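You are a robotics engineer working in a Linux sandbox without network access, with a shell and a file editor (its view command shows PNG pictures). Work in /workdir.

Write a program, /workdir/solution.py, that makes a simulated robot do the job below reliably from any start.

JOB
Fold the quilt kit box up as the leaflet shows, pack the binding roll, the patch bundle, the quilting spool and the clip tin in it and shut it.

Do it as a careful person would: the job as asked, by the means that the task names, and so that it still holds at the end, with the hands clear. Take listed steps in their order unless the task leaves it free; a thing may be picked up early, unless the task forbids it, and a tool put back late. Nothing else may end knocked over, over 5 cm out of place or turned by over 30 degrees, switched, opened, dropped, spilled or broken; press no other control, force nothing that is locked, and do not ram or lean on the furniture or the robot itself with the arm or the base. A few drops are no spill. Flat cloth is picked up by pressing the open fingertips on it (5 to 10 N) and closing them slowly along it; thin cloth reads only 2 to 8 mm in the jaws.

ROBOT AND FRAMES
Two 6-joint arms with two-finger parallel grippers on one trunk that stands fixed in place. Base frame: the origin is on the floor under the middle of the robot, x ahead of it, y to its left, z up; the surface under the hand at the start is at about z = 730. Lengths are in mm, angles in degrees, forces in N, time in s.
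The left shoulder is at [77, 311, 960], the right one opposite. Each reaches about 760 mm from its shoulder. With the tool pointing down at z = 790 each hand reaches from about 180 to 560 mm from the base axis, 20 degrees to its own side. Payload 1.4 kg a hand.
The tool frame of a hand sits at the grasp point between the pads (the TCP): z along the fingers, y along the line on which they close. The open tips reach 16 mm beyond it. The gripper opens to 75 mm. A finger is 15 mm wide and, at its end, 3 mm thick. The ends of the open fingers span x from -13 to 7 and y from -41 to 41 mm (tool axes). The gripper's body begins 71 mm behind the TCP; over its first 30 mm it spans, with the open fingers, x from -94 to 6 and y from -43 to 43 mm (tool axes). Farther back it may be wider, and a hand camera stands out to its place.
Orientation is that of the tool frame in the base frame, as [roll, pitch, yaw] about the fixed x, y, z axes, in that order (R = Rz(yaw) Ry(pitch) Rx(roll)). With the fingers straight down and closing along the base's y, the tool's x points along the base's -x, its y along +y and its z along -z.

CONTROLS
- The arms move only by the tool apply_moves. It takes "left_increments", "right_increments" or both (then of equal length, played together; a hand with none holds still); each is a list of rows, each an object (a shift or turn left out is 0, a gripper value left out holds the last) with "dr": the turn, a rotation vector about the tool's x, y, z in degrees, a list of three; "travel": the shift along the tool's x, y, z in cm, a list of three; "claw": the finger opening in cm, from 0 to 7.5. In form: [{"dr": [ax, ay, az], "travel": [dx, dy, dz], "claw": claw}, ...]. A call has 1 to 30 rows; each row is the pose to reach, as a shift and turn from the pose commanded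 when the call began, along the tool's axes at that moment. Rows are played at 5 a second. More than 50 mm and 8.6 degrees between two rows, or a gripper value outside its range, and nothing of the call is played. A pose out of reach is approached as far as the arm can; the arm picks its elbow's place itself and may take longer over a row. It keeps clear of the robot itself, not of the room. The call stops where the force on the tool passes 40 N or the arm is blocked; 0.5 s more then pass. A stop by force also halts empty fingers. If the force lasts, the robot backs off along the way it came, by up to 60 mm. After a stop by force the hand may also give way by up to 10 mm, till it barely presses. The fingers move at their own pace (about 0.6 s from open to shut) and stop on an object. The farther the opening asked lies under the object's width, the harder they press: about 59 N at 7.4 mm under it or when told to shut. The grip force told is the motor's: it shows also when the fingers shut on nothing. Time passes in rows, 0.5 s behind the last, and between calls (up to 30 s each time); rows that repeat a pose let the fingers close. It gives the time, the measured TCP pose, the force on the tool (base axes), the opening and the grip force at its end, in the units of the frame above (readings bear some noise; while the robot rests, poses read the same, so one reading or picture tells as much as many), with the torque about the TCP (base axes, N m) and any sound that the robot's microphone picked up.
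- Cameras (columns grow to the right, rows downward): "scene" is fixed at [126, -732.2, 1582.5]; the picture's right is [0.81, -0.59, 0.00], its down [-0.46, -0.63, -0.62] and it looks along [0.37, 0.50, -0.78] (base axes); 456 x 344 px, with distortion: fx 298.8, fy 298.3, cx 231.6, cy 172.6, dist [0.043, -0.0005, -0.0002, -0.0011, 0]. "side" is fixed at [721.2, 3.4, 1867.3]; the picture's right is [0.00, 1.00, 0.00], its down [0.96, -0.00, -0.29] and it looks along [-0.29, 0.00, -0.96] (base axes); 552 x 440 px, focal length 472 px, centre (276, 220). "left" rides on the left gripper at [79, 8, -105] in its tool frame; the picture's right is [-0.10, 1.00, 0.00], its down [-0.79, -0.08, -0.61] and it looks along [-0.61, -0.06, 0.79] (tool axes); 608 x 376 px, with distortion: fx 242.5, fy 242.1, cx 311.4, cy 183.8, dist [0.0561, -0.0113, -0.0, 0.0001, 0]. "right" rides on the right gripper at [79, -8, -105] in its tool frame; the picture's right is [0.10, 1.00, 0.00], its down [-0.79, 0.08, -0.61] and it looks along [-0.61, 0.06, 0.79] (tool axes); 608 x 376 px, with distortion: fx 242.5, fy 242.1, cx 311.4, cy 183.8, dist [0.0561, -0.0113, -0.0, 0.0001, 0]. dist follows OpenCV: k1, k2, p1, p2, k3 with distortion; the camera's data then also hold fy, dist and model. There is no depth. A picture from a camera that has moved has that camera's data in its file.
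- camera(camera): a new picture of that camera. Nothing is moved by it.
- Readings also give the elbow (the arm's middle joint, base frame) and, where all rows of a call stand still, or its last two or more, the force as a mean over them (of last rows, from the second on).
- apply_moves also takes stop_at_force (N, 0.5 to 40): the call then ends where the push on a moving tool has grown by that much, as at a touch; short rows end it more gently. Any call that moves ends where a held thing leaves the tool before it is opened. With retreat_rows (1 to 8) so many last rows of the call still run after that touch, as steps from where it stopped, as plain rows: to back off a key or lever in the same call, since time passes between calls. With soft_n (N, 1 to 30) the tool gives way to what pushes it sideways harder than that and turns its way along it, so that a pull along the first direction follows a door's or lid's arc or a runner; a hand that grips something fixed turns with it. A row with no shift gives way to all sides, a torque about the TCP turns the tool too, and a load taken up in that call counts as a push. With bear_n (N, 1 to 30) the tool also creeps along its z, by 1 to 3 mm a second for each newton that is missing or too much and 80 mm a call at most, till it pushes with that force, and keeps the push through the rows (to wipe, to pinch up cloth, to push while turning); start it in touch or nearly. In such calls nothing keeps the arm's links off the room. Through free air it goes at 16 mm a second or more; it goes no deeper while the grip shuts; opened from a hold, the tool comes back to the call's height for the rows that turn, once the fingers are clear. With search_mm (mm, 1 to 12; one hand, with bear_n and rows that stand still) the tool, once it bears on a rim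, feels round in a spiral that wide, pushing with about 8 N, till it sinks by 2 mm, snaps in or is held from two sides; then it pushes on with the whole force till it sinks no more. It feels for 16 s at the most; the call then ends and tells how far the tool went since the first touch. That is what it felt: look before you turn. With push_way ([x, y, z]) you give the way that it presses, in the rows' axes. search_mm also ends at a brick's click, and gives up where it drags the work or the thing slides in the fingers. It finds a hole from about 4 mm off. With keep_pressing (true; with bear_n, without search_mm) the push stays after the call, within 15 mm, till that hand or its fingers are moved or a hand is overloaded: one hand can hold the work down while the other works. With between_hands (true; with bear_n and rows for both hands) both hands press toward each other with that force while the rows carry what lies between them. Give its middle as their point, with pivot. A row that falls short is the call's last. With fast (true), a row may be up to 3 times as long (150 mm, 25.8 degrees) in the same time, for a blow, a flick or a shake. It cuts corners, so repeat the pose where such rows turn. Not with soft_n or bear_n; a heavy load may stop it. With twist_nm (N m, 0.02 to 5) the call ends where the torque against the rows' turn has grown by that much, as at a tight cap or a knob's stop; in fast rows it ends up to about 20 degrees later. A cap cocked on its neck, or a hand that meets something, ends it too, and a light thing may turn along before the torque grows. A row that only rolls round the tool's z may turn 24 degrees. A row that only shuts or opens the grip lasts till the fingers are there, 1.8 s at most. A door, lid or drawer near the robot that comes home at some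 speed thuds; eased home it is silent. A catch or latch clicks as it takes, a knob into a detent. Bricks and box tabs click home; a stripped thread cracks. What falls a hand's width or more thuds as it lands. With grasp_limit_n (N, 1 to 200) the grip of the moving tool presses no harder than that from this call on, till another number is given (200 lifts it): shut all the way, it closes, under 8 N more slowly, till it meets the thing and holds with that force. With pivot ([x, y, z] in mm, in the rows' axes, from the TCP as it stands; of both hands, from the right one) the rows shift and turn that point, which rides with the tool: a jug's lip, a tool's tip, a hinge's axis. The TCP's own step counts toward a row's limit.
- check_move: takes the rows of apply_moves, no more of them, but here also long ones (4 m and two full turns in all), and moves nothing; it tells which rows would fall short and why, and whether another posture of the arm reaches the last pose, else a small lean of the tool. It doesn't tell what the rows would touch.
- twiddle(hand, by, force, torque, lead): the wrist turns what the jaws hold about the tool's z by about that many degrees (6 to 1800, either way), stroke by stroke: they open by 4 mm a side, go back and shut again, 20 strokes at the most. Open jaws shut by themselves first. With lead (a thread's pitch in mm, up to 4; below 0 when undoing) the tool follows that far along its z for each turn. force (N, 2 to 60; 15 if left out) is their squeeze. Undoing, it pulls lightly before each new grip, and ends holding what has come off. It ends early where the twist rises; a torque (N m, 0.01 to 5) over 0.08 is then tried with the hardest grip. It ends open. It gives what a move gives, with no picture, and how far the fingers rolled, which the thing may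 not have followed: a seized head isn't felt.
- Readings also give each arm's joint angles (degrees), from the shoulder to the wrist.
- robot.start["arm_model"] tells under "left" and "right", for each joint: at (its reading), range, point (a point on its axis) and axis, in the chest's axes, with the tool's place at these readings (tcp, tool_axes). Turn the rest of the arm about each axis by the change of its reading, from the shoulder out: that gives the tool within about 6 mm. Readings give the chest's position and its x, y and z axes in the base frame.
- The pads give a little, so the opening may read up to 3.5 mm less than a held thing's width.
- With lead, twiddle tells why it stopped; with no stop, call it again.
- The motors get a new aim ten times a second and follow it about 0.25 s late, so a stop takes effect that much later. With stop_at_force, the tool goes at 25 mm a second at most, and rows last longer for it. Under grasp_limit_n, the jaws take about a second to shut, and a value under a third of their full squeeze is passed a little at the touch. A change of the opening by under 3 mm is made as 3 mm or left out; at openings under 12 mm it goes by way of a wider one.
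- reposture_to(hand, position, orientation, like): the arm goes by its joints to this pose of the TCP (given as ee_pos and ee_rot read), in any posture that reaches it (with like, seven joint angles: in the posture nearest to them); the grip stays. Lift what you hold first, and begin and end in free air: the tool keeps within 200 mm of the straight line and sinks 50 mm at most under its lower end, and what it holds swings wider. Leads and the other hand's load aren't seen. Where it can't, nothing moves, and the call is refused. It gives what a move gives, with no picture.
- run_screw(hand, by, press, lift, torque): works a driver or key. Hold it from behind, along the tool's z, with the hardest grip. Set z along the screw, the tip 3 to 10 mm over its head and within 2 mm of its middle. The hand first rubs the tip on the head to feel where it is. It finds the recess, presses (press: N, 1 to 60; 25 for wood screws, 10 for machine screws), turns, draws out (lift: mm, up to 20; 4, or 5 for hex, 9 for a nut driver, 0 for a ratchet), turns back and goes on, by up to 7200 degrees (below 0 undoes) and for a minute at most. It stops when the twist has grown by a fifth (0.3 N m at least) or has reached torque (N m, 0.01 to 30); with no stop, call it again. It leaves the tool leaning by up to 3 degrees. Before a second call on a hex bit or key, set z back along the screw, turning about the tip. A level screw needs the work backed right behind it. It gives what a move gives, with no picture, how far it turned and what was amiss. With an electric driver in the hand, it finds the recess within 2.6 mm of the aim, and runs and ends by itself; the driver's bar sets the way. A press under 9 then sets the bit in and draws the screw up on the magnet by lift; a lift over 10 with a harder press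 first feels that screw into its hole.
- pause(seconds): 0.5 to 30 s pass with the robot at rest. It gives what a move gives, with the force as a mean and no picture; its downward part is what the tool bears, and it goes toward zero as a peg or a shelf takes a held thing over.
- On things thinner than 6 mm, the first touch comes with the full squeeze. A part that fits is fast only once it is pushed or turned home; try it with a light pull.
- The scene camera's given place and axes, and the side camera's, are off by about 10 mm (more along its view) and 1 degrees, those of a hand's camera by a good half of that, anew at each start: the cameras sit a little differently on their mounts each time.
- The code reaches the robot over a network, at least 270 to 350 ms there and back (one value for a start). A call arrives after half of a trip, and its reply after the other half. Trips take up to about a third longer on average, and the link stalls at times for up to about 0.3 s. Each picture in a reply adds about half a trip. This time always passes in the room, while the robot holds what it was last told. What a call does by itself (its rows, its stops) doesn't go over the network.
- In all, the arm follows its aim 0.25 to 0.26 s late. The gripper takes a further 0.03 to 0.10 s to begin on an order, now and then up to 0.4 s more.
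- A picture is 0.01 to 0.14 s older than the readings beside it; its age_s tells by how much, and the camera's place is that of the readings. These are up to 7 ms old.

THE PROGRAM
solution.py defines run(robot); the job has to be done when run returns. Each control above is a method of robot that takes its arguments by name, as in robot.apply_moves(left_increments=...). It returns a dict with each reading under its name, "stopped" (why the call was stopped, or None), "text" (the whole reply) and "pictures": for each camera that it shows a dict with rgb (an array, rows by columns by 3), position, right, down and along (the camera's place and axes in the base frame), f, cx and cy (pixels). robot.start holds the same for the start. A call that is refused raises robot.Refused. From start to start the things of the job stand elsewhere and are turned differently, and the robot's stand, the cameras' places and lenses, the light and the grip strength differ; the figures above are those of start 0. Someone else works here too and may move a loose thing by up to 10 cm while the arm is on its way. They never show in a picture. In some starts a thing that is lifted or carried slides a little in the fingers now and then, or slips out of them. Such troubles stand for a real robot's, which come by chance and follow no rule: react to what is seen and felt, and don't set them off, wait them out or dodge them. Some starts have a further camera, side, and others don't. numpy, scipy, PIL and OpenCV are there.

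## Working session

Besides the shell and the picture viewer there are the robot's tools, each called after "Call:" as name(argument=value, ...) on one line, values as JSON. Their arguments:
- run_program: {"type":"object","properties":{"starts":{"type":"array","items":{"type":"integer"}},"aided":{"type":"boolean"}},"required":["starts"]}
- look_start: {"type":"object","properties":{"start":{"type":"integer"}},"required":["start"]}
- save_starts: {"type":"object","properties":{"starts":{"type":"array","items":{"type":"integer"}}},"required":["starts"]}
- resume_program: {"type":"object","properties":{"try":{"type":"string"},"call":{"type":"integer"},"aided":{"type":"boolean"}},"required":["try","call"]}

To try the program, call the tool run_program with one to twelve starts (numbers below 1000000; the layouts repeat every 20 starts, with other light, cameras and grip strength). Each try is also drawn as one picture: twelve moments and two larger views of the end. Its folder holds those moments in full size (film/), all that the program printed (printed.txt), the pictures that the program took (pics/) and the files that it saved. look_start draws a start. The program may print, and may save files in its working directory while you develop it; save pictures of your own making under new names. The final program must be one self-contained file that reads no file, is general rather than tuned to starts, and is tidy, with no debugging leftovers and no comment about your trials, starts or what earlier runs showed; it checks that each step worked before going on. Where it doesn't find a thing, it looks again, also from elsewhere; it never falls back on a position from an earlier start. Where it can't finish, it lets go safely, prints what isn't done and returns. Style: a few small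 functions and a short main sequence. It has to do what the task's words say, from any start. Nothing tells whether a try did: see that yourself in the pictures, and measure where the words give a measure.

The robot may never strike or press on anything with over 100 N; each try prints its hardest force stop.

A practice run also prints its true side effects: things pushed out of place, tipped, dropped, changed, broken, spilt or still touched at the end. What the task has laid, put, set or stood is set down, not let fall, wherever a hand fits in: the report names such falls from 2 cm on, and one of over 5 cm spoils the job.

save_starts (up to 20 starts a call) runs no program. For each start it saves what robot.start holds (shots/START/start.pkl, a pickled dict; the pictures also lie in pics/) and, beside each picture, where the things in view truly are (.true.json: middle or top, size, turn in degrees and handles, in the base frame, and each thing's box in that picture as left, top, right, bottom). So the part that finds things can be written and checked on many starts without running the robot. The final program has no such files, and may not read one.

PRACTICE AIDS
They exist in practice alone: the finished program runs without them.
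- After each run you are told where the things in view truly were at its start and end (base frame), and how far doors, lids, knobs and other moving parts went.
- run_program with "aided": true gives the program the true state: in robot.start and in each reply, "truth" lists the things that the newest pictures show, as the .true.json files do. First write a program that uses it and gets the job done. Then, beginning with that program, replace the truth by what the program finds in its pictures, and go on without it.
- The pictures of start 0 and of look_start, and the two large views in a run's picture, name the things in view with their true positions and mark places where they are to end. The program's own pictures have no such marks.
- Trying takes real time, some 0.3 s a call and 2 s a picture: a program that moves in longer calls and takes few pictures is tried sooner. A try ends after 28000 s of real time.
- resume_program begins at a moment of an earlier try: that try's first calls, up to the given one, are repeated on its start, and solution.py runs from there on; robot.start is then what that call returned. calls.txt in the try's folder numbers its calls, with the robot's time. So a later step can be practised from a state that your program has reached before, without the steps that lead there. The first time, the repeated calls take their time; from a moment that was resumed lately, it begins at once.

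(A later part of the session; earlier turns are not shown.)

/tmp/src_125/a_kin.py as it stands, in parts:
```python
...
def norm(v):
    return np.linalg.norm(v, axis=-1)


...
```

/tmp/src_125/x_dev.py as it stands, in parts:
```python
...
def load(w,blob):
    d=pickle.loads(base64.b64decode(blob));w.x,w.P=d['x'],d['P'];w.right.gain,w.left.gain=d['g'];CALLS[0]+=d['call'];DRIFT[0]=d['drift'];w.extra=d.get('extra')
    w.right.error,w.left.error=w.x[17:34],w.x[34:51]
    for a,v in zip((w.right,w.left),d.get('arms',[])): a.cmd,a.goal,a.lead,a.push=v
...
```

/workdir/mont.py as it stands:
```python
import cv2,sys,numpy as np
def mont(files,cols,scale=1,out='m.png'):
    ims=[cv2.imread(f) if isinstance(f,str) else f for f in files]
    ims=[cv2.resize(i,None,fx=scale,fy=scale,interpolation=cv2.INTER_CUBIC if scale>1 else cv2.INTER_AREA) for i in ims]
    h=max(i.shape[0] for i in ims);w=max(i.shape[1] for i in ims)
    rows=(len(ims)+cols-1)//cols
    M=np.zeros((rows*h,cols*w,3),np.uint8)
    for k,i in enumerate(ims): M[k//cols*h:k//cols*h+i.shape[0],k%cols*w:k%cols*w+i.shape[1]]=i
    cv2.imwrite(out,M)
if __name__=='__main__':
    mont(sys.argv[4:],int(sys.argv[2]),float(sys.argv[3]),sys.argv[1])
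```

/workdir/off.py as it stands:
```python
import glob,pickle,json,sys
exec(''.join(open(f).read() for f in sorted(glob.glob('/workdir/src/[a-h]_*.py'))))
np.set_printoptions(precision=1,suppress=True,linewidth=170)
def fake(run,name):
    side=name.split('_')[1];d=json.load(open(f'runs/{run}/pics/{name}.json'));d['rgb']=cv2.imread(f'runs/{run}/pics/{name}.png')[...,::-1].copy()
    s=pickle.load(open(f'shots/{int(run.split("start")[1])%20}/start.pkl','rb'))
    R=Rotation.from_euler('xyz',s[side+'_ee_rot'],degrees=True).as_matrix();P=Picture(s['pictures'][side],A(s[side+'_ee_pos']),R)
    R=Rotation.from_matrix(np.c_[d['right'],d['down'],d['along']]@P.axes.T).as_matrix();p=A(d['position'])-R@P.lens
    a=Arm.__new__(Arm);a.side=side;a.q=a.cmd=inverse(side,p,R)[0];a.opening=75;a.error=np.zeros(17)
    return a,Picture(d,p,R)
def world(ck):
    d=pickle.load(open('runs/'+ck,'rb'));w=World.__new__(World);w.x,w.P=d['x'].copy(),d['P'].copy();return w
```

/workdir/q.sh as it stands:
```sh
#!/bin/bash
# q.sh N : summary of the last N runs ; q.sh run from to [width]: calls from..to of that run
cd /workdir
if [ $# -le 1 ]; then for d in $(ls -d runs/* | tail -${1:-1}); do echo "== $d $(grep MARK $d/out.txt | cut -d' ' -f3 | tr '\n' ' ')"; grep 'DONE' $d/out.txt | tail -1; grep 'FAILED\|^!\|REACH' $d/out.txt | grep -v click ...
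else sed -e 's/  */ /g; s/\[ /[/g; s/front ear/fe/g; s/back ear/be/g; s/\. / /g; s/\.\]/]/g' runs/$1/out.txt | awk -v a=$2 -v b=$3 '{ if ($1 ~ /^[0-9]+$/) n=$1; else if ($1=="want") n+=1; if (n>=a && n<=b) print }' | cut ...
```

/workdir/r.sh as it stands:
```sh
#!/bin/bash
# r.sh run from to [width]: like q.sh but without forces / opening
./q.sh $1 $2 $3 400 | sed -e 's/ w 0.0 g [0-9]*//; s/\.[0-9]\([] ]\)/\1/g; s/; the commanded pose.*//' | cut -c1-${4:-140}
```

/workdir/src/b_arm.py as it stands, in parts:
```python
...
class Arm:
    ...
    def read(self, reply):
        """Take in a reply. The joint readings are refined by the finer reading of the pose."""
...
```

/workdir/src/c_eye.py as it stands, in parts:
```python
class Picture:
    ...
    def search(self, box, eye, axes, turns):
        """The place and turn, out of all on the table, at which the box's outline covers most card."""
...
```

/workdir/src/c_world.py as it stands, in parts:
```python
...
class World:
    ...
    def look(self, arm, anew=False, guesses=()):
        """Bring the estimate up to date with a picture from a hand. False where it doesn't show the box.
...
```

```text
truly, at the start (base frame, mm): quilt kit box middle [467.0, -165.0, 731.0], turned 171.0 degrees; binding roll middle [611.0, 184.0, 753.0], turned 73.0 degrees; quilt kit box inside top [467.0, -167.0, 733.0], turned 171.0 degrees; patch bundle middle [511.0, 281.0, 749.0], turned 77.0 degrees; quilting spool middle [606.0, 261.0, 755.0], turned 73.0 degrees; clip tin middle [512.0, 208.0, 747.0], turned 70.0 degrees; quilt kit box right side middle [350.0, -147.0, 731.0], turned to 0.0 degrees (shut 90.0, open 0.0); quilt kit box right front ear middle [367.0, -39.0, 731.0], turned to -0.0 degrees (shut 90.0, open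 0.0); quilt kit box right back ear middle [333.0, -255.0, 731.0], turned to 0.0 degrees (shut 90.0, open 0.0); quilt kit box front wall middle [484.0, -57.0, 731.0], turned to -0.0 degrees (shut 90.0, open 0.0); quilt kit box wall top middle [488.0, -29.0, 731.0], turned to -0.0 degrees (shut 90.0, open 0.0); quilt kit box inner wall middle [493.0, -2.0, 731.0], turned to -0.0 degrees (shut 90.0, open 0.0); quilt kit box back wall middle [450.0, -273.0, 731.0], turned to -0.0 degrees (shut 90.0, open 0.0); quilt kit box right lid wing middle [327.0, -363.0, 731.0], turned to 0.0 degrees (shut 90.0, open 0.0); quilt kit box left side middle [584.0, -184.0, 731.0], turned to 0.0 degrees (shut 90.0, open 0.0); quilt kit box left front ear middle [601.0, -75.0, 731.0], turned to -0.0 degrees (shut 90.0, open 0.0)
truly, at the end (base frame, mm): quilt kit box middle [366.0, -110.0, 731.0], turned 180.0 degrees; binding roll middle [331.0, -145.0, 748.0], turned 28.0 degrees; quilt kit box inside top [366.0, -112.0, 733.0], turned 180.0 degrees; patch bundle middle [405.0, -89.0, 744.0], turned -90.0 degrees; quilting spool middle [403.0, -149.0, 750.0], turned 45.0 degrees; clip tin middle [329.0, -85.0, 742.0], turned 0.0 degrees; quilt kit box lid middle [366.0, -117.0, 779.0], turned to 94.1 degrees (shut 90.0, open 0.0); quilt kit box back wall middle [366.0, -195.0, 757.0], turned to 87.6 degrees (shut 90.0, open 0.0); quilt kit box right back ear middle [300.0, -190.0, 757.0], turned to 89.9 degrees (shut 90.0, open 0.0); quilt kit box left back ear middle [430.0, -191.0, 756.0], turned to 90.1 degrees (shut 90.0, open 0.0); quilt kit box left lid wing middle [455.0, -115.0, 760.0], turned to 89.9 degrees (shut 90.0, open 0.0); quilt kit box right lid wing middle [277.0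, -114.0, 760.0], turned to 89.7 degrees (shut 90.0, open 0.0); quilt kit box left side middle [459.0, -111.0, 757.0], turned to 91.5 degrees (shut 90.0, open 0.0); quilt kit box right side middle [273.0, -109.0, 757.0], turned to 89.9 degrees (shut 90.0, open 0.0); quilt kit box wall top middle [367.0, -29.0, 782.0], turned to 82.7 degrees (shut 90.0, open 0.0); quilt kit box lid flap middle [367.0, -37.0, 756.0], turned to 85.7 degrees (shut 90.0, open 0.0)
truly, parts that move: quilt kit box right side turns from 90 (shut) to 0 (open) degrees: 0 at the start, 0 to 149.9 on the way, 89.9 at the end; quilt kit box right front ear turns from 90 (shut) to 0 (open) degrees: -0 at the start, -35.5 to 167 on the way, 89.6 at the end; quilt kit box right back ear turns from 90 (shut) to 0 (open) degrees: 0 at the start, -36 to 170.5 on the way, 89.9 at the end; quilt kit box front wall turns from 90 (shut) to 0 (open) degrees: -0 at the start, -0.1 to 90.6 on the way, 89.5 at the end; quilt kit box wall top turns from 90 (shut) to 0 (open) degrees: -0 at the start, -0.2 to 90.2 on the way, 82.7 at the end; quilt kit box inner wall turns from 90 (shut) to 0 (open) degrees: -0 at the start, -0 to 127.7 on the way, 96.4 at the end; quilt kit box back wall turns from 90 (shut) to 0 (open) degrees: -0 at the start, -0.3 to 90.5 on the way, 87.6 at the end; quilt kit box right lid wing turns from 90 (shut) to 0 (open) degrees: 0 at the start, 0 to 151.2 on the way, 89.7 at the end

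start 2015: the program ran to its end; ended at 1509 s after 755 calls; force stops 1, the hardest at 40 N; side effects: none; picture: runs/128_start2015/film.png
truly, at the start (base frame, mm): quilt kit box middle [430.0, -160.0, 731.0], turned 176.0 degrees; binding roll middle [426.0, 141.0, 753.0], turned -14.0 degrees; quilt kit box inside top [430.0, -161.0, 733.0], turned 176.0 degrees; patch bundle middle [518.0, 245.0, 749.0], turned -10.0 degrees; quilting spool middle [502.0, 149.0, 755.0], turned -14.0 degrees; clip tin middle [445.0, 241.0, 747.0], turned -17.0 degrees; quilt kit box right front ear middle [318.0, -42.0, 731.0], turned to -0.0 degrees (shut 90.0, open 0.0); quilt kit box right side middle [311.0, -152.0, 731.0], turned to 0.0 degrees (shut 90.0, open 0.0); quilt kit box front wall middle [437.0, -51.0, 731.0], turned to -0.0 degrees (shut 90.0, open 0.0); quilt kit box wall top middle [438.0, -22.0, 731.0], turned to -0.0 degrees (shut 90.0, open 0.0); quilt kit box inner wall middle [440.0, 6.0, 731.0], turned to -0.0 degrees (shut 90.0, open 0.0); quilt kit box right back ear middle [304.0, -261.0, 731.0], turned to 0.0 degrees (shut 90.0, open 0.0); quilt kit box back wall middle [423.0, -269.0, 731.0], turned to -0.0 degrees (shut 90.0, open 0.0); parts board middle [472.0, 193.0, 734.0], turned -14.0 degrees; quilt kit box left front ear middle [555.0, -57.0, 731.0], turned to -0.0 degrees (shut 90.0, open 0.0); quilt kit box left side middle [548.0, -167.0, 731.0], turned to 0.0 degrees (shut 90.0, open 0.0)
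truly, at the end (base frame, mm): quilt kit box middle [371.0, -111.0, 731.0], turned 179.0 degrees; binding roll middle [333.0, -148.0, 748.0], turned -50.0 degrees; quilt kit box inside top [371.0, -113.0, 733.0], turned 179.0 degrees; patch bundle middle [409.0, -84.0, 744.0], turned -91.0 degrees; quilting spool middle [406.0, -149.0, 750.0], turned -47.0 degrees; clip tin middle [331.0, -87.0, 742.0], turned -2.0 degrees; quilt kit box lid middle [371.0, -118.0, 780.0], turned to 93.7 degrees (shut 90.0, open 0.0); quilt kit box back wall middle [369.0, -197.0, 757.0], turned to 87.6 degrees (shut 90.0, open 0.0); quilt kit box right back ear middle [303.0, -190.0, 757.0], turned to 90.2 degrees (shut 90.0, open 0.0); quilt kit box left back ear middle [434.0, -193.0, 756.0], turned to 90.5 degrees (shut 90.0, open 0.0); quilt kit box right lid wing middle [282.0, -113.0, 760.0], turned to 89.6 degrees (shut 90.0, open 0.0); quilt kit box left lid wing middle [460.0, -118.0, 760.0], turned to 89.4 degrees (shut 90.0, open 0.0); quilt kit box left side middle [464.0, -114.0, 757.0], turned to 91.2 degrees (shut 90.0, open 0.0); quilt kit box right side middle [277.0, -109.0, 757.0], turned to 89.9 degrees (shut 90.0, open 0.0); quilt kit box wall top middle [373.0, -30.0, 782.0], turned to 83.1 degrees (shut 90.0, open 0.0); quilt kit box lid flap middle [373.0, -39.0, 757.0], turned to 86.1 degrees (shut 90.0, open 0.0)
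truly, parts that move: quilt kit box right front ear turns from 90 (shut) to 0 (open) degrees: -0 at the start, -32 to 164.6 on the way, 89.6 at the end; quilt kit box right side turns from 90 (shut) to 0 (open) degrees: 0 at the start, 0 to 149.1 on the way, 89.9 at the end; quilt kit box front wall turns from 90 (shut) to 0 (open) degrees: -0 at the start, -0.1 to 90.6 on the way, 89.5 at the end; quilt kit box wall top turns from 90 (shut) to 0 (open) degrees: -0 at the start, -0.3 to 89.9 on the way, 83.1 at the end; quilt kit box inner wall turns from 90 (shut) to 0 (open) degrees: -0 at the start, -0 to 127.4 on the way, 96 at the end; quilt kit box right back ear turns from 90 (shut) to 0 (open) degrees: 0 at the start, -32.5 to 171.5 on the way, 90.2 at the end; quilt kit box back wall turns from 90 (shut) to 0 (open) degrees: -0 at the start, -0.9 to 90.6 on the way, 87.6 at the end; quilt kit box left front ear turns from 90 (shut) to 0 (open) degrees: -0 at the start, -42.1 to 148.7 on the way, 89.6 at the end
```

```bash
cd /workdir && for r in 2012 2011; do echo == $r; a=$(grep "back ear+ .* r " runs/128_start$r/out.txt | head -1 | cut -d' ' -f1); b=$(grep straddle runs/128_start$r/out.txt | head -1 | cut -d' ' -f1); ./r.sh 128_start$r $a $((b-1)) 260 | sed 's/DBG //g' | cut -c1-170; done
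```

```text
== 2012
209 be+ 6 r [92 -124 13] F [11 0 -2] be+=9 d [-4 -2 -1] 
210 be+ 0 r [74 -121 18 ] F [11 -1 -3] be+=18 d [-11 1 -3] 
211 be+ 2 r [59 -102 22] F [8 -2 -3] be+=7 d [-26 9 -9] 
212 be+ 1 r [55 -80 20] F [8 -4 -4] side+=95 be+=3 d [-31 14 -9] 
213 be+ 9 r [69 -58 23] F [-6 1 3] side+=91 d [-31 14 -9] 
214 up r [57 -120 83] F [0 0 -3] d [-31 14 -9] 
! 217 right ["right hand out of reach, approached as far as the arm can: row 3 (row 3: the arm would meet the robot's body; short by 20 mm and 0 degrees)"]
218 be- 3 r [-100 -127 16] F [-3 1 3] d [-31 14 -9] 
219 be- 14 r [-62 -127 25] F [-5 1 2] d [-31 14 -9] 
220 be- 8 r [-50 -105 27] F [-5 1 1] d [-31 14 -9] 
221 be- 3 r [-55 -79 23] F [-6 2 3] d [-31 14 -9] 
222 be- 13 r [-73 -57 14] F [3 -3 -2] d [-31 14 -9] 
223 up r [-50 -120 79] F [-0 0 -3] d [-31 14 -9] 
-23 -2 -1 -1 7 -14 -13 -6 228 look r 81 2 [356 -196 -9] moved [-26 15 -10] d [-4 -1 0] inner=32(28) be+=61(3)
20 0 -1 -19 -5 -19 -12 -9 231 look r 79 2 [355 -195 -9] moved [-0 0 -0] d [-3 -2 0] inner=32(28)
short of ['be+', 'be-'] [4, -19]
235 hold r [19 -69 3] F [-0 -1 10] d [-3 -2 0] 
236 hold r [19 -69 3] F [-2 -1 12] d [-3 -2 0] 
237 slide 2 r [19 -71 3] F [-9 0 12] d [-3 -2 0] 
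238 slide 3 r [19 -71 3] F [-10 -2 11] d [-3 -2 0] 
239 slide 4 r [27 -69 3] F [-8 -1 9] d [4 -2 0] 
240 slide 5 r [30 -69 3] F [-8 -0 10] d [5 -2 0] 
241 slide 6 r [40 -66 3] F [-7 0 8] d [13 -2 0] 
246 look r 112 1 [371 -196 -9] moved [-2 -1 0 ] d [-3 -0 0] 
253 hold l [2 39 5] F [-4 3 10] d [-3 -0 0] 
254 hold l [2 39 6] F [-4 3 20] d [-3 -0 0] 
258 be+ 3 r [93 -127 14] F [9 1 -2] be+=11 d [-3 -0 0] 
259 be+ 3 r [75 -123 17] F [8 0 -3] be+=35 d [-3 -0 0] 
260 be+ 4 r [55 -105 21] F [8 0 -3] side+=89 be+=71 d [-3 -0 0] 
261 be+ 5 r [50 -82 19] F [7 -4 -3] be+=98 d [-3 -0 0] 
262 be+ 3 r [63 -59 18] F [-7 -2 3] side+=88 be+=132 d [-3 -0 0] 
263 up r [53 -120 79] F [-1 0 -3] be+=68 d [-3 -0 0] 
! 266 right ["right hand out of reach, approached as far as the arm can: row 1 (row 1: the arm would meet the robot's body; short by 10 mm and 0 degrees)"]
! 267 right ["right hand out of reach, approached as far as the arm can: row 1 (row 1: the arm would meet the robot's body; short by 8 mm and 0 degrees)"]
267 be- 0 r [-140 -116 70] F [2 1 3] d [-3 -0 0] 
! 268 right ["right hand out of reach, approached as far as the arm can: row 1 (row 1: the arm would meet the robot's body; short by 21 mm and 1 degrees)"]
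268 be- 0 r [-135 -117 71 ] F [1 3 3] d [-3 -0 0] 
269 be- 20 r [-78 -109 22] F [-7 -3 0] side-=94 be-=30 d [-2 -0 0] 
270 be- 35 r [-77 -108 24] F [-7 -14 11] be-=37 d [-2 -0 0] 
-38 -18 -9 -1 -35 -16 -7 0 277 look r 85 3 [373 -199 -9] moved [1 -2 0 ] d [-3 1 0] be-=61(29) side+=93(87) be+=62(68)
short of [] [62, 61]
== 2011
211 be+ 6 r [92 -124 12] F [11 -1 -2] be+=19 d [0 -2 -0] 
212 be+ 2 r [75 -123 15] F [11 -3 -3] be+=35 d [0 -2 -0] 
213 be+ 5 r [54 -103 18] F [-9 4 3] be+=73 d [0 -2 -0] 
214 be+ 13 r [65 -89 30 ] F [2 -2 7] be+=89 d [0 -2 -0] 
215 be+ 18 r [68 -78 30] F [5 -10 3] side+=85 be+=111 d [0 -2 -0] 
216 up r [62 -125 72 ] F [6 -5 -2] be+=57 d [0 -2 -0] 
! 219 right ["right hand out of reach, approached as far as the arm can: row 2 (row 2: the arm would meet the robot's body; short by 7 mm and 0 degrees)"]
220 be- 8 r [-103 -122 15] F [-4 0 2] be-=-8 d [0 -2 -0] 
221 be- 3 r [-74 -123 19] F [-5 1 2] be-=33 d [0 -2 -0] 
222 be- 5 r [-57 -108 23] F [-5 1 2] side-=87 be-=66 d [0 -2 -0] 
223 be- 1 r [-55 -82 20] F [-6 1 1] be-=103 d [0 -2 -0] 
224 be- 7 r [-68 -60 14 ] F [4 -4 -2] side-=85 be-=144 d [0 -2 -0] 
225 up r [-50 -119 81 ] F [-0 1 -4] be-=74 d [0 -2 -0] 
-39 -21 -19 -3 -49 -9 -13 -3 230 look r 80 8 [376 -279 1 ] moved [-2 -8 -0] d [2 5 -0] inner=33(30) side-=90(85) be-=63(74) side+=92(84) be+=62(57)
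short of [] [62, 63]
```

```bash
cd /workdir && ./r.sh 128_start2012 183 208 200; for d in runs/128*; do grep -m2 "hold l" $d/out.txt | tail -1 | sed -e 's/  */ /g; s/\[ /[/g' | cut -c1-90; done; cat > t2.py <<'E'
exec(open('off.py').read())
L=pickle.load(open('runs/128_start2012/log.pkl','rb'))
on=False;n=0
for i,e in enumerate(L):
    o=e['o']
    if o['left_ee_pos'][2]<775: on=True
    if on and n<11:
        n+=1;T={t['name']:t for t in o.get('truth') or []}
        print(e['side'][0],round(o['clock']),o['left_ee_pos'],o['left_force'],o['left_torque'],T.get('quilt kit box',{}).get('centre'),[round(T[k]['now'],1) for k in T if k.endswith(('inner wall','front wall','wall top'))])
E
python3 t2.py
```

```text
183 look r 37 0 [381 -212 1] moved [-0 0 -0] d [-1 -0 -0] inner=32(28) be-=-23(-19)
188 look l 153 1 [382 -212 1] moved [1 -0 0] d [-3 -0 -0] inner=32(28)
191 look l 76 0 [382 -212 1] moved [0 0 -0] d [-3 -0 -0] inner=32(28)
194 look l 123 4 [382 -211 1] moved [-0 0 0 ] d [-2 -0 -0] inner=32(28)
197 look l 120 1 [382 -211 1 ] moved [0 0 -0 ] d [-3 -1 -0] inner=32(28)
202 hold l [2 39 5] F [-6 8 13] top=0 inner=28 d [-2 -1 -0] 
203 hold l [2 38 6] F [-5 7 20] d [-2 -1 -0] 
! 206 right ['the right forearm leant on something, up to 7 N']
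! 207 right ['the right forearm leant on something, up to 6 N']
! 208 right ['the right forearm leant on something, up to 13 N', 'stopped in row 3 (right hand): the arm was blocked
192 hold l [-0.4 38.3 6.3] F [-2. 5. 20.] w 0.0 g 30 d [-2.7 1.9 0.3] 
181 hold l [-0.5 38.9 7.1] F [-4. 6. 20.] w 0.0 g 7 d [-5.1 -0. 0. ] 
185 hold l [-3.2 38.8 3.1] F [-1. 3. 21.] w 0.0 g 26 d [1.8 2.1 -0.1] 
227 hold l [0.2 38.8 7.8] F [-7. 7. 21.] w 0.0 g 33 d [-1.1 1.5 -0.1] 
211 hold l [0.1 39.8 5.7] F [-6. 8. 20.] w 0.0 g 12 d [-1.5 -4.8 -0.2] 
211 hold l [0.7 39. 5.5] F [-1. 3. 20.] w 0.0 g 30 d [-6. -2. -0.1] 
206 hold l [0.5 40. 5.5] F [1. 2. 20.] w 0.0 g 32 d [0.2 -1.9 -0.3] 
203 hold l [2.5 38.8 6.7] F [-5. 7. 20.] w 0.0 g 33 d [-2. -1. -0.1] 
211 hold l [-0.8 38.5 5.9] F [-1. 2. 20.] w 0.0 g 4 d [2.6 -0. -0.4] 
183 hold l [-2.7 37.3 4.3] F [0. 1. 19.] w 0.0 g 29 d [8. -3.9 -1. ] 
l 420 [375.3, -159.1, 750.3] [0.3, 0.3, 2.9] [0.03, 0.14, 0.01] [377.0, -213.0, 732.0] [-0.1, 0.0, 28.5]
l 422 [378.9, -162.4, 753.6] [-5.1, 8.0, 3.9] [0.05, 0.06, -0.12] [377.0, -213.0, 732.0] [-0.1, 0.0, 28.5]
l 424 [379.8, -161.0, 745.5] [-6.5, 7.5, 12.8] [0.08, -0.06, 0.01] [378.0, -213.0, 731.0] [0.1, 0.0, 28.5]
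l 425 [378.0, -159.4, 742.6] [-4.9, 7.2, 20.5] [0.04, -0.19, 0.03] [378.0, -213.0, 731.0] [0.1, 0.0, 28.5]
r 428 [377.9, -159.6, 742.6] [-4.2, 6.8, 21.6] [0.01, -0.15, 0.0] [378.0, -213.0, 731.0] [0.1, 0.0, 28.5]
r 431 [377.9, -159.6, 742.5] [-4.8, 6.4, 20.5] [0.0, -0.12, 0.02] [378.0, -213.0, 731.0] [0.1, 0.0, 28.5]
r 433 [377.9, -159.7, 742.5] [-4.7, 6.6, 20.0] [-0.03, -0.23, 0.03] [378.0, -213.0, 731.0] [0.1, 0.0, 28.5]
r 434 [379.7, -162.5, 747.8] [-0.5, 2.0, 2.0] [0.06, -0.03, 0.06] [378.0, -214.0, 731.0] [0.1, 0.0, 28.5]
r 436 [379.4, -162.9, 748.3] [-0.6, 0.5, 0.3] [-0.06, 0.05, 0.01] [376.0, -214.0, 732.0] [0.1, 0.0, 28.5]
r 437 [379.6, -162.9, 748.3] [-0.7, 1.6, 2.0] [-0.08, -0.03, 0.03] [369.0, -211.0, 731.0] [0.0, 0.0, 28.5]
r 439 [379.9, -162.8, 748.3] [0.0, 0.0, 1.4] [0.02, 0.01, 0.0] [354.0, -203.0, 732.0] [0.0, 0.0, 28.5]
```

```bash
cd /workdir && cat > t2.py <<'E'
import pickle,glob,re,numpy as np
from collections import Counter
C=Counter();lean=Counter()
for d in sorted(glob.glob('runs/1[0-2]*/log.pkl')):
    L=pickle.load(open(d,'rb'))
    for a,b in zip(L,L[1:]):
        oth='left' if b['side']=='right' else 'right';f0,f1=a['o'][oth+'_force'][2],b['o'][oth+'_force'][2];t=b['o']['text']
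        kind='stop:'+str(b['o']['stopped'])[:18] if b['o']['stopped'] else 'short' if 'out of reach' in t else 'plain'
        if f0>13:
            C[kind,f1<7]+=1
            if f1<7: print(d[5:-8],round(b['o']['clock']),oth,f0,f1,kind,end=' | ')
        for l in t.split('\n'):
            if 'leant' in l: lean[d[5:-8],l[:22],round(b['o']['clock']/100)]+=1
print();print(C);print(lean)
E
python3 t2.py; for r in 125_start1021 125_start1106; do cat runs/$r/printed.txt; done
```

```text
102_start16 515 left 23.4 2.8 plain | 109_start11 392 right 24.4 4.9 stop:stopped in row 5 ( | 111_start5 532 right 18.7 -0.2 stop:stopped in row 8 ( | 128_start2001 433 left 20.0 1.7 stop:stopped in row 3 ( | 128_start2001 483 left 20.3 2.9 stop:stopped in row 5 ( | 128_start2001 672 right 15.7 2.9 stop:stopped in row 5 ( | 128_start2012 434 left 20.0 2.0 stop:stopped in row 3 ( | 128_start2014 507 right 24.4 4.4 stop:stopped in row 4 ( | 128_start2015 524 right 19.0 3.2 stop:stopped in row 3 ( | 
Counter({('plain', False): 4627, ('short', False): 10, ('stop:stopped in row 5 (', True): 3, ('stop:stopped in row 3 (', True): 3, ('plain', True): 1, ('stop:stopped in row 8 (', True): 1, ('stop:stopped in row 4 (', True): 1})
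Counter({('128_start2001', 'the right forearm lean', 4): 5, ('128_start2012', 'the right forearm lean', 4): 3, ('109_start11', 'the right forearm lean', 2): 2, ('111_start4', 'the right forearm lean', 3): 2, ('128_start2011', 'the right forearm lean', 4): 2, ('102_start11', 'the right forearm lean', 2): 1, ('111_start1', 'the right forearm lean', 3): 1, ('111_start11', 'the right forearm lean', 2): 1, ('111_start11', 'the right forearm lean', 3): 1, ('128_start2001', 'the right forearm lean', 5): 1})
Stopped: it does not stay folded at back. Not done: raise the back wall, pack the things, shut the lid.
Stopped: the front wall does not lock. Not done: lock the front wall, fold the flaps of the lid, raise the back wall, pack the things, shut the lid.
```

```bash
cd /workdir && for r in 2001 2014 2015 2011; do echo == $r; grep -B1 -A1 "stopped in" runs/128_start$r/out.txt | sed -e 's/  */ /g; s/\[ /[/g; s/ d \[.*//' | cut -c1-190 | grep -v "^--"; done
```

```text
== 2001
! 60 right ["right hand out of reach, approached as far as the arm can: row 7 (row 7: the arm would meet the robot's body; short by 5.0 mm and 1.0 degrees)"]
! 61 right ['stopped in row 7 (right hand): the force on the tool passed its limit at 40 N (the readings are from after the stop); the commanded pose is now the me']
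61 pinch r [-96.1 -19.1 3.6] F [-1. 0. 4.] w 43.7 g 8 side-=22
68 look r 52 0 [366.4 -72.8 11.1] moved [-0.5 -2.2 1. ]
! 73 right ['stopped in row 11 (right hand): the held thing left the tool; the commanded pose is now the measured one']
75 clamp 41 r [-84.7 -21.3 30.4] F [-5. -2. -0.] w 3.1 g 8 side-=84
121 look r 58 0 [362.8 -221.8 -0. ] moved [1.1 0. 0.1]
! 126 right ['stopped in row 11 (right hand): the held thing left the tool; the commanded pose is now the measured one']
128 clamp 42 r [95.5 -7.2 25.6] F [8. 1. 0.] w 3.4 g 8 side+=87
! 207 right ["right hand out of reach, approached as far as the arm can: row 3 (row 3: the arm would meet the robot's body; short by 15.0 mm and 0.0 degrees)"]
! 208 right ["stopped in row 3 (right hand): the force on the tool passed its limit at 48 N (the readings are from after the stop) (hand on the robot's body); the c"]
208 back ear- 0 r [-144.7 -111.9 53.3] F [1. 4. 2.] w 0.3 g 0
230 hold l [-0.4 37.7 6.7] F [1. 4. 20.] w 0.0 g 31
! 233 right ['the right forearm leant on something, up to 11 N', 'stopped in row 5 (right hand): the arm was blocked; the commanded pose is now the measured one']
234 back ear+ 2 r [94.2 -126.8 14.3] F [0. 1. 0.] w 0.0 g 41
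327 straddle r [44.8 -44.2 5.4] F [5. -1. 16.] w 55.2 g 2
! 330 left ['stopped in row 5 (left hand): the force on the tool passed its limit at 40 N (the readings are from after the stop); the commanded pose is now the mea']
330 start l [-64.6 203.8 3.2] F [-2. 2. 3.] w 0.0 g 0
MARK over 444
! 445 right ['stopped in row 3 (right hand): the held thing left the tool; the commanded pose is now the measured one']
446 want 86 24 [0. -0.4 1.1] r [27.8 84.6 16.7] F [-3. -2. 2.] w 31.9 g 5 inner=135 front ear-=90
447 want 86 22 [-2.2 -0.8 3.2] r [27.4 84. 16.4] F [-3. -2. 2.] w 28.5 g 11 top=14
! 448 right ['stopped in row 2 (right hand): the held thing left the tool; the commanded pose is now the measured one']
449 want 86 22 [-4.3 -1.3 5.4] r [25.1 84.1 15.9] F [1. -2. 2.] w 18.9 g 8 top=34 inner=129
599 look r 40 2 [363. -153.6 1.4] moved [0.1 -0.4 0.1]
! 602 right ['stopped in row 11 (right hand): the held thing left the tool; the commanded pose is now the measured one']
604 clamp 41 r [85.5 -229.9 25.9] F [8. -1. 2.] w 3.1 g 7 wing+=86
== 2014
111 pinch r [91.3 -5.1 4.4] F [8. 0. 18.] w 51.5 g 13
! 113 right ['stopped in row 6 (right hand): the force on the tool passed its limit at 40 N (the readings are from after the stop); the commanded pose is now the me']
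113 roll 32 r [92.9 -5. 3.3] F [-1. -0. 2.] w 30.8 g 0 side+=6
143 look r 42 0 [359.1 -221.4 0.6] moved [1.9 -0.4 -0.2]
! 146 right ['stopped in row 11 (right hand): the held thing left the tool; the commanded pose is now the measured one']
148 clamp 42 r [95.8 -6.4 27.6] F [8. 1. 1.] w 3.1 g 8 side+=88
255 front ear- 6 l [-80.4 41.6 18.5] F [-5. 9. 3.] w 0.0 g 4 front ear-=167
! 256 left ['stopped in row 4 (right hand): the force on the tool passed its limit at 40 N (the readings are from after the stop); the commanded pose is now the me']
256 up l [-50.2 80. 15.7] F [-3. 5. 3.] w 0.0 g 4 front ear-=106
358 want 86 22 [0.2 0.8 -5.5] r [17. 85.7 26.4] F [-9. -3. 8.] w 26.0 g 8 top=20
! 359 right ['stopped in row 1 (right hand): the held thing left the tool; the commanded pose is now the measured one']
360 want 86 22 [0.3 0.9 -5.2] r [16.7 85.7 24.9] F [-10. -4. 6.] w 20.4 g 2 top=34 inner=124 side-=87
! 361 right ['stopped in row 1 (right hand): the held thing left the tool; the commanded pose is now the measured one']
362 want 86 22 [0.4 0.9 -4.4] r [16.9 86.3 23. ] F [-9. -5. 5.] w 13.4 g 3 top=49 inner=122
507 look r 39 0 [370.1 -153.9 -0.9] moved [0.5 -0.3 0.1]
! 512 right ['stopped in row 11 (right hand): the held thing left the tool; the commanded pose is now the measured one']
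514 clamp 42 r [88.8 -229.8 22.6] F [9. -1. -2.] w 2.8 g 14 wing+=89
== 2015
116 look r 37 0 [361.1 -220.7 -0. ] moved [0.6 -0.1 0.1]
! 120 right ['stopped in row 11 (right hand): the held thing left the tool; the commanded pose is now the measured one']
122 clamp 42 r [90.7 -6.1 23.2] F [8. 1. -1.] w 2.7 g 12 side+=88
250 straddle r [42.9 -45.2 6.2] F [5. 0. 18.] w 55.6 g 8 side+=92
! 254 left ['stopped in row 3 (left hand): the force on the tool passed its limit at 40 N (the readings are from after the stop); the commanded pose is now the mea']
254 front ear+ 0 l [145.3 119.8 1.3] F [-4. 3. 1.] w 0.0 g 0
308 want 86 22 [0.7 0.6 -6.7] r [16.6 86.5 29.1] F [-8. -3. 9.] w 25.6 g 8 top=19
! 309 right ['stopped in row 1 (right hand): the held thing left the tool; the commanded pose is now the measured one']
310 want 86 22 [0.7 0.7 -7.2] r [16.5 85.6 28.4] F [-8. -5. 9.] w 19.1 g 7 top=31 side-=87
! 311 right ['stopped in row 1 (right hand): the held thing left the tool; the commanded pose is now the measured one']
312 want 86 22 [0.8 0.9 -7. ] r [16.6 85.8 25.6] F [-5. -3. 8.] w 13.7 g 4 top=46 inner=123
507 look r 87 0 [372.1 -160. 0.8] moved [-0.2 0.5 -0.1]
! 512 right ['stopped in row 12 (right hand): the held thing left the tool; the commanded pose is now the measured one']
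514 clamp 37 r [-21. -287.1 25.6] F [6. -5. 0.] w 2.9 g 6 tuck=88
== 2011
! 72 right ["right hand out of reach, approached as far as the arm can: row 6 (row 6: the arm would meet the robot's body; short by 6.0 mm and 1.0 degrees)"]
! 73 right ['stopped in row 9 (right hand): the force on the tool passed its limit at 40 N (the readings are from after the stop); the commanded pose is now the me']
73 pinch r [-94.6 -20. 3.3] F [-1. -1. 0.] w 29.9 g 2 side-=50
131 pinch r [94.9 -2.9 4.5] F [6. -0. 18.] w 35.9 g 5 side+=40
! 132 right ['stopped in row 6 (right hand): the held thing left the tool; the commanded pose is now the measured one']
! 133 right ['stopped in row 4 (right hand): the held thing left the tool; the commanded pose is now the measured one']
136 roll 48 r [86.2 -0.8 3.5] F [5. 2. 21.] w 25.5 g 0 side+=106
317 want 86 22 [-0.4 1. -4.3] r [17.6 84.6 25.8] F [-5. -2. 6.] w 27.8 g 4 top=19
! 318 right ['stopped in row 1 (right hand): the held thing left the tool; the commanded pose is now the measured one']
319 want 86 22 [-0.4 1.6 -4.4] r [16.9 82.6 25.7] F [-7. -5. 6.] w 20.0 g 6 top=31 inner=126
458 look r 32 2 [367.7 -182.4 -0.4] moved [1.2 -0.5 0.4]
! 463 right ['stopped in row 8 (right hand): the held thing left the tool; the commanded pose is now the measured one']
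! 464 right ['stopped in row 4 (right hand): the held thing left the tool; the commanded pose is now the measured one']
466 clamp 42 r [90.8 -228.9 21.8] F [9. -1. -0.] w 2.1 g 56 wing+=90
```

```bash
cd /workdir && cat > t2.py <<'E'
import pickle,glob,re,numpy as np
o=[]
for d in sorted(glob.glob('runs/1[0-2]*/log.pkl')):
    L=pickle.load(open(d,'rb'))
    for a,b in zip(L,L[1:]):
        oth='left' if b['side']=='right' else 'right';f0,f1=a['o'][oth+'_force'],b['o'][oth+'_force'];t=b['o']['text']
        if 'held thing' in t and np.linalg.norm(f0)>7: o.append((round(np.linalg.norm(f0)),round(np.linalg.norm(f1))))
print(o[-25:])
E
python3 t2.py; a=$(grep "MARK 4" runs/128_start2011/out.txt | cut -d' ' -f3); ./r.sh 128_start2011 $a $((a+75)) 230 | sed 's/DBG //g; s/lid \([0-9]*\)\.[0-9]* /lid \1 /' | cut -c1-150
```

```text
[(7, 1), (7, 1), (7, 1), (7, 1), (7, 2), (7, 1)]
526 view r[7,0,0] 2 b[31,-33,0] 24 t[3,5,0] 1.0
limit -33.85335085119644
534 wall l [-61 82 22] F [-5 8 1] w 9 g 34 inner=95 d [1 0 -0] 
538 shifted l [-62 76 23] F [-0 -4 3] w 9 g 34 d [0 -6 -0] 
! 539 left ["left hand out of reach, approached as far as the arm can: row 2 (row 2: the arm would meet the robot's body; short by 6 mm and 1 degrees)
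542 look r 130 0 [368 -137 -0] moved [-0 -4 -0] d [1 -1 -0] top=89(85) inner=90(95) tuck=52(57) be-=62(73) be+=53(56) wing+=93(90)
549 ear r [-110 -91 24] F [-3 -3 2] w 54 g 0 be-=97 d [1 -1 -0] 
550 ear r [-112 -71 24] F [-4 -5 2] w 51 g 0 be-=127 d [1 -1 -0] 
551 ear r [-100 -62 24] F [-4 -4 2] w 31 g 0 be-=145 d [1 -1 -0] 
552 ear r [-94 -57 24] F [5 -2 -1] w 17 g 0 be-=159 d [1 -1 -0] 
553 ear r [-91 -56 23] F [5 -1 -2] w 6 g 20 be-=172 d [2 -0 0] 
554 ear r [-105 -110 80] F [-1 3 -3] w 47 g 0 be-=93 d [2 -0 0] 
561 ear r [110 -92 22] F [-3 -1 -2] w 55 g 0 be+=48 d [3 -0 0] 
562 ear r [111 -69 26] F [-6 -1 2] w 49 g 0 d [3 -0 0] 
563 ear r [101 -59 25] F [-7 -3 1] w 31 g 0 d [2 -0 0] 
564 ear r [97 -55 25] F [-6 -2 2] w 17 g 0 d [2 -0 0] 
565 ear r [96 -56 26 ] F [-6 -1 1] w 9 g 0 d [1 -0 -0] 
566 ear r [108 -108 80] F [0 1 -3] w 47 g 0 d [1 -0 -0] 
569 look r 64 0 [369 -138 -0] moved [0 -0 -0] d [1 -0 -0] top=89(85) inner=90(96) tuck=52(57) be-=85(93) be+=95(48) wing+=93(90)
575 wing r [90 -226 30] F [-9 1 2] w 2 g 12 d [1 -0 -0] 
576 lid 8 r [89 -223 45] F [7 -2 -4] w 2 g 12 lid=2 d [1 -0 -0] 1
577 lid 19 r [88 -213 68] F [8 -2 -3] w 3 g 14 lid=13 d [1 -0 -0] 3
578 lid 30 r [88 -194 90] F [-0 -2 -7] w 3 g 14 lid=29 d [1 -0 -0] 3
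579 lid 41 r [89 -176 112] F [1 -2 -8] w 2 g 12 lid=42 d [3 -4 -0] 5
580 lid 52 r [89 -154 131] F [-7 -5 -5] w 2 g 12 lid=52 d [4 -4 0 ] 8
581 lid 63 r [90 -129 140] F [-8 -7 -4] w 2 g 12 lid=64 d [5 -4 0] 10
582 lid 74 r [92 -103 144] F [-8 -8 -4] w 2 g 12 lid=76 d [6 -2 1] 11
583 lid 85 r [93 -80 144] F [-7 -12 -4] w 2 g 12 lid=86 d [7 -0 2] 13
584 lid 96 r [96 -56 142 ] F [-6 -13 -2] w 3 g 14 lid=95 wing+=87 d [9 4 3] 15
585 lid 75 r [90 -90 141] F [8 3 -0] w 3 g 13 top=84 lid=84 wing+=89 d [5 -2 0] 12
586 lid 55 r [91 -134 129] F [8 3 -1] w 2 g 13 inner=97 lid=69 d [7 -8 -0] 6
587 lid 40 r [91 -165 112] F [7 1 -1] w 3 g 13 lid=56 d [6 -8 -0] 3
589 off r [86 -130 152 ] F [-0 -0 -4] w 69 g 0 lid=42 d [5 -4 0 ] 2
5 -2 -3 -2 596 look r 71 0 [372 -145 -0] moved [3 -6 -0] d [1 2 -0] top=89(82) inner=90(97) back=15(-1) lid=17(39) tuck=52(56) be-=81(93) be+=91(49) w
short of ['back'] [15]
```

```bash
cd /workdir && a=$(grep "MARK 6" runs/128_start2009/out.txt | cut -d' ' -f3); ./r.sh 128_start2009 $a $((a+48)) 230 | sed 's/DBG //g; s/\] \[[-0-9 ]*\] \([lr]\) /] \1 /' | cut -c1-135 | grep -v "shut [3-9][0-9] "
```

```text
728 look l 25 0 [364 -126 -2] moved [0 -8 -0] d [-1 5 -0] top=89(83) inner=90(96) lid=-4(-0) tuck=51(54) be-=82(94) be+=86(94)
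735 hold l [-0 80 55] F [0 2 9] d [-1 5 -0] 
736 hold l [-1 78 55] F [1 4 22] top=87 d [-1 5 -0] 
745 shut 109 [0 -1 -2] r [-0 -44 171] F [8 -2 0] lid=15 d [-1 4 -0] 
746 shut 125 [1 -2 -5] r [-1 -12 159] F [-6 -2 2] lid=30 d [-1 4 -0] 
747 shut 134 [1 -3 -4] r [-1 2 146 ] F [-7 -3 1] lid=40 d [-1 4 -0] 
748 shut 142 [-1 -1 -5] r [1 12 134] F [1 -1 4] lid=47 d [-1 4 -0] 
749 shut 150 [-1 0 -1] r [1 20 115] F [2 -0 4] lid=57 d [-1 4 -0] 
752 on tuck l [-1 83 106] F [0 0 5] w 35 g 0 back=88 lid=69 tuck=59 d [-1 6 -0 ] 
755 back r [-0 -95 4] F [-2 -1 17] w 69 g 0 d [-1 6 -0 ] 
756 tuck 27 78 [3 -1 0] l [-3 77 99] F [-6 7 3] w 35 g 1 back=86 lid=73 tuck=65 d [-1 4 -0] 
757 tuck 27 93 [3 -3 0] l [-3 73 95 ] F [-7 10 5] w 35 g 1 tuck=86 d [-1 4 -0] 
758 tuck 26 102 [-0 -7 4] l [-0 73 86] F [-7 13 5] w 35 g 2 lid=82 tuck=60 be-=89 be+=89 d [-1 4 -0 ] 
759 tuck 25 102 [-0 -6 1] l [0 73 86] F [-2 10 6] w 35 g 2 d [-1 4 -0 ] 
760 tuck 21 102 [-0 -7 3] l [0 75 74] F [-0 9 5] w 35 g 3 lid=86 tuck=56 d [-1 3 -0 ] 
761 tuck 17 102 [-0 -6 -0] l [0 76 66] F [1 10 8] w 35 g 3 lid=88 tuck=41 d [-1 3 -0 ] 
762 on tuck l [-3 82 107] F [-0 -0 3] w 35 g 0 lid=71 tuck=48 d [-1 3 0] 
763 tuck 27 78 [3 -1 -0] l [-3 77 100] F [-5 6 1] w 35 g 1 lid=74 tuck=57 d [-1 3 -0 ] 
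764 tuck 27 93 [2 -5 0] l [-2 75 94] F [-7 11 4] w 35 g 1 lid=76 tuck=68 d [-1 3 -0 ] 
765 tuck 26 102 [1 -9 5] l [-2 75 85] F [-8 13 4] w 35 g 2 lid=79 tuck=76 d [-1 3 -0 ] 
766 tuck 25 102 [1 -8 3] l [-2 75 84] F [-3 10 5] w 35 g 2 d [-1 3 -0 ] 
767 tuck 21 102 [2 -7 -6] l [-2 75 84] F [-1 12 11] w 35 g 2 d [-1 3 -0 ] 
768 tuck 17 102 [2 -5 -17] l [-2 75 84] F [-2 15 14] w 35 g 1 d [-1 3 -0 ] 
769 on tuck l [-4 81 105] F [-1 0 3] w 35 g 0 lid=71 tuck=55 d [-1 3 0] 
770 tuck 27 78 [6 -3 3] l [-6 79 96] F [-8 6 2] w 35 g 1 lid=74 tuck=64 d [-1 3 -0 ] 
771 tuck 27 93 [4 -2 -0] l [-5 72 95] F [-8 11 4] w 35 g 2 lid=78 tuck=69 d [-1 3 -0 ] 
772 tuck 26 102 [4 -8 3] l [-5 74 87] F [-7 12 4] w 35 g 2 lid=80 tuck=65 d [-1 3 -0 ] 
773 tuck 25 102 [4 -8 5] l [-4 75 82] F [-6 12 5] w 35 g 3 lid=82 d [-1 3 -0 ] 
```

```bash
cd /workdir && cat > tk.py <<'E'
import glob,re,sys,numpy as np
for f in sorted(sum((glob.glob(f'runs/{a}/out.txt') for a in sys.argv[1:]),[])):
    A={};o=[];look=[];n=0
    for l in open(f):
        if ' look ' in l:
            m=re.search(r'look l (\d+) .*moved \[(.*?)\] d \[(.*?)\]',l)
            if m and not o: look.append(f"{m[1]}:{float(m[3].split()[1]):.0f}")
            continue
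        A.update({k:int(v) for k,v in re.findall(r' (back|lid|tuck)=(-?\d+)',l)})
        m=re.match(r'\d+ (on tuck|tuck \d+ \d+ \[(.*?)\] \[.*?\]) l \[(.*?)\]',l)
        if m:
            n+=m[1]=='on tuck'
            if len(o)<5: o.append(f"{180-A.get('back',90)-A['lid']}/{A['tuck']}"+(f"({float(m[2].split()[1]):.0f})" if m[2] else ''))
    if o: print(f[5:-8].replace('start',''),' '.join(look[-5:]),'|',' '.join(o),'n',n)
E
python3 tk.py '12[2-8]*'
```

```text
124_11 163:-0 101:-2 110:-2 126:-2 45:0 | 86/58 26/75(-2) 31/101(4) 31/108(2) 29/111(4) n 1
124_14 186:-2 117:0 55:-0 183:0 34:1 | 86/62 27/77(-1) 30/96(1) 30/107(3) 30/107(4) n 1
124_15 162:-3 103:-4 60:-4 155:-4 34:-3 | 85/60 25/74(-1) 30/99(4) 30/106(4) 30/106(5) n 1
124_16 170:-1 105:1 75:1 171:1 38:3 | 84/56 25/70(-2) 30/96(2) 30/106(3) 30/108(4) n 1
124_18 164:-4 77:-5 104:-5 175:-5 43:-3 | 86/63 26/76(-2) 30/98(3) 28/106(2) 28/106(4) n 1
124_3 135:0 101:1 116:1 138:1 36:4 | 25/61 25/74(-2) 29/101(3) 29/108(3) 27/110(4) n 1
126_1106 177:-1 104:4 128:3 152:3 35:5 | 25/58 25/69(-4) 31/100(5) 31/108(5) 29/110(6) n 1
126_1150 162:-4 104:-3 129:-3 162:-2 38:2 | 26/62 26/77(-1) 30/101(3) 30/109(3) 28/111(4) n 1
128_2001 52:4 42:4 36:4 44:4 37:4 | 84/60 25/76(-2) 31/102(4) 31/109(3) 28/109(4) n 1
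128_2003 43:3 37:3 30:4 40:3 32:4 | 86/63 26/77(-1) 30/102(4) 30/108(2) 27/108(3) n 1
128_2006 47:6 42:6 36:6 39:7 42:5 | 84/56 25/66(-3) 25/91(-0) 31/108(5) 31/110(7) n 1
128_2008 35:4 32:4 33:5 31:5 37:4 | 85/62 26/74(-2) 30/98(3) 30/106(2) 28/106(4) n 1
128_2009 16:-4 17:-3 19:-5 16:-4 25:5 | 23/59 21/65(-2) 21/86(-4) 12/60(-8) 12/60(-7) n 5
128_2010 50:1 53:1 60:2 77:1 45:1 | 86/62 26/76(-2) 29/100(3) 29/108(3) 27/110(4) n 1
128_2014 39:3 28:4 18:5 35:3 39:3 | 84/60 25/74(-1) 30/100(3) 30/108(3) 30/108(4) n 1
128_2015 49:-1 36:-1 36:-0 44:-1 32:-1 | 25/60 25/73(-2) 30/99(3) 30/107(3) 28/107(4) n 1
```

```bash
cd /workdir && grep "look" runs/128_start2009/out.txt | tail -8 | sed -e 's/DBG [-0-9]* //g; s/  */ /g; s/\[ /[/g' | cut -c1-130; python3 mont.py m.png 2 0.55 runs/128_start2009/v728.jpg $(ls runs/128_start2009/v*.jpg | tail -4 | head -1)
```

```text
585 look r 58 0 [366.4 -118. -1.6] moved [-0.9 0.8 -0.6] d [-0.6 -5.7 -0.4] top=89(86) inner=90(95) tuck=51(54) back ear-=87(94) b
612 look r 101 0 [364.5 -121.4 -3. ] moved [-2. -3.4 -1.4] d [-1.7 -0.2 -0.1] top=89(83) inner=90(96) lid=-4(-0) tuck=51(54) back 
635 look l 16 0 [365.2 -117.7 -2.6] moved [0.7 3.8 0.4] d [-2.4 -4. -0.5] top=89(83) inner=90(96) lid=-4(-0) tuck=51(54) back ear-
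662 look l 17 0 [363.9 -118.3 -2.7] moved [-1.3 -0.6 -0.1] d [-1.1 -3.4 -0.4] top=89(83) inner=90(96) tuck=51(54) back ear-=82(94)
687 look l 19 0 [363.6 -116.6 -2.8] moved [-0.3 1.6 -0.1] d [-0.8 -5. -0.3] top=89(83) inner=90(96) tuck=51(54) back ear-=82(94) b
714 look l 16 1 [364.1 -118.1 -2.4] moved [0.5 -1.4 0.4] d [-1.3 -3.6 -0.7] top=89(83) inner=90(96) tuck=51(54) back ear-=82(94) b
728 look l 25 0 [364.7 -126.7 -2.6] moved [0.6 -8.7 -0.2] d [-1.9 5.1 -0.5] top=89(83) inner=90(96) lid=-4(-0) tuck=51(54) back ea
798 look r 141 10 [363.1 -128.7 -2.6] moved [-1.6 -1.9 0. ] d [0.7 19. -0. ] top=89(86) inner=90(93) back=77(52) lid=33(54) tuck=5
```

View /workdir/m.png

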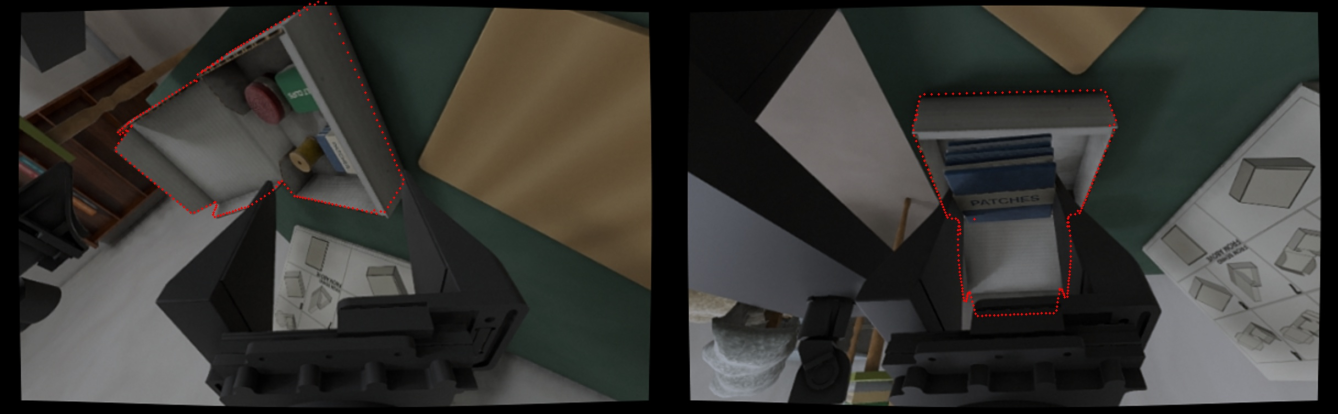

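```bash
cd /workdir && cat > t2.py <<'E'
exec(open('off.py').read())
import os
for d in sorted(glob.glob('runs/128*')+glob.glob('runs/125*')[:5]):
    o=[]
    for side in ('left','right'):
        v=[]
        for f in sorted(glob.glob(d+f'/pics/*_{side}.png'))[1::2]:
            im=cv2.imread(f)[...,::-1].astype('f4');gr=cv2.blur(im[330:355,150:470],(7,7))+1;im/=np.median(gr/gr.mean(2,keepdims=True),(0,1))
            r,g,b=np.moveaxis(im[::3,::3],-1,0);t=(g>1.16*r)&(g>1.04*b)&(g>20)
            v.append((np.median(gr),np.median(g[t])))
        v=A(v);q=v[:,1]/v[:,0];o.append(f'{side[0]} grip {v[:,0].min():.0f}-{v[:,0].max():.0f} table {v[:,1].min():.0f}/{np.median(v[:,1]):.0f}/{v[:,1].max():.0f} q {q.min():.1f}-{q.max():.1f}')
    print(d[-4:],*o)
E
python3 t2.py
```

```text
1064 l grip 30-50 table 48/74/79 q 1.3-2.4 r grip 31-49 table 32/55/74 q 0.8-2.0
1106 l grip 43-63 table 76/77/79 q 1.2-1.7 r grip 44-64 table 46/78/89 q 0.8-1.8
1150 l grip 44-67 table 76/87/95 q 1.1-2.2 r grip 41-65 table 55/75/94 q 1.2-1.8
1173 l grip 28-67 table 63/73/75 q 1.1-2.2 r grip 35-61 table 61/76/92 q 1.3-2.1
1197 l grip 35-71 table 71/75/84 q 1.1-2.2 r grip 37-55 table 37/68/86 q 0.8-2.0
2001 l grip 37-58 table 54/79/90 q 1.4-2.2 r grip 37-75 table 46/84/104 q 1.0-2.3
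2003 l grip 30-60 table 67/80/85 q 1.1-2.6 r grip 41-64 table 44/77/91 q 0.8-2.0
2006 l grip 37-61 table 67/80/92 q 1.3-2.5 r grip 36-64 table 42/77/93 q 0.8-2.2
2008 l grip 30-53 table 73/78/96 q 1.4-2.6 r grip 35-62 table 57/80/95 q 1.2-2.5
2009 l grip 18-33 table 42/48/53 q 1.3-2.8 r grip 34-54 table 60/72/86 q 1.3-2.2
2010 l grip 44-63 table 73/85/93 q 1.4-1.9 r grip 37-61 table 59/72/91 q 1.3-1.8
2011 l grip 42-64 table 59/67/70 q 0.9-1.6 r grip 27-53 table 40/62/80 q 0.8-2.6
2012 l grip 41-52 table 50/61/69 q 1.1-1.6 r grip 31-50 table 37/56/78 q 0.9-2.1
2014 l grip 45-76 table 90/98/105 q 1.2-2.1 r grip 38-62 table 63/84/101 q 1.3-2.1
2015 l grip 29-60 table 64/74/84 q 1.1-2.6 r grip 33-56 table 46/76/86 q 1.1-2.3
```

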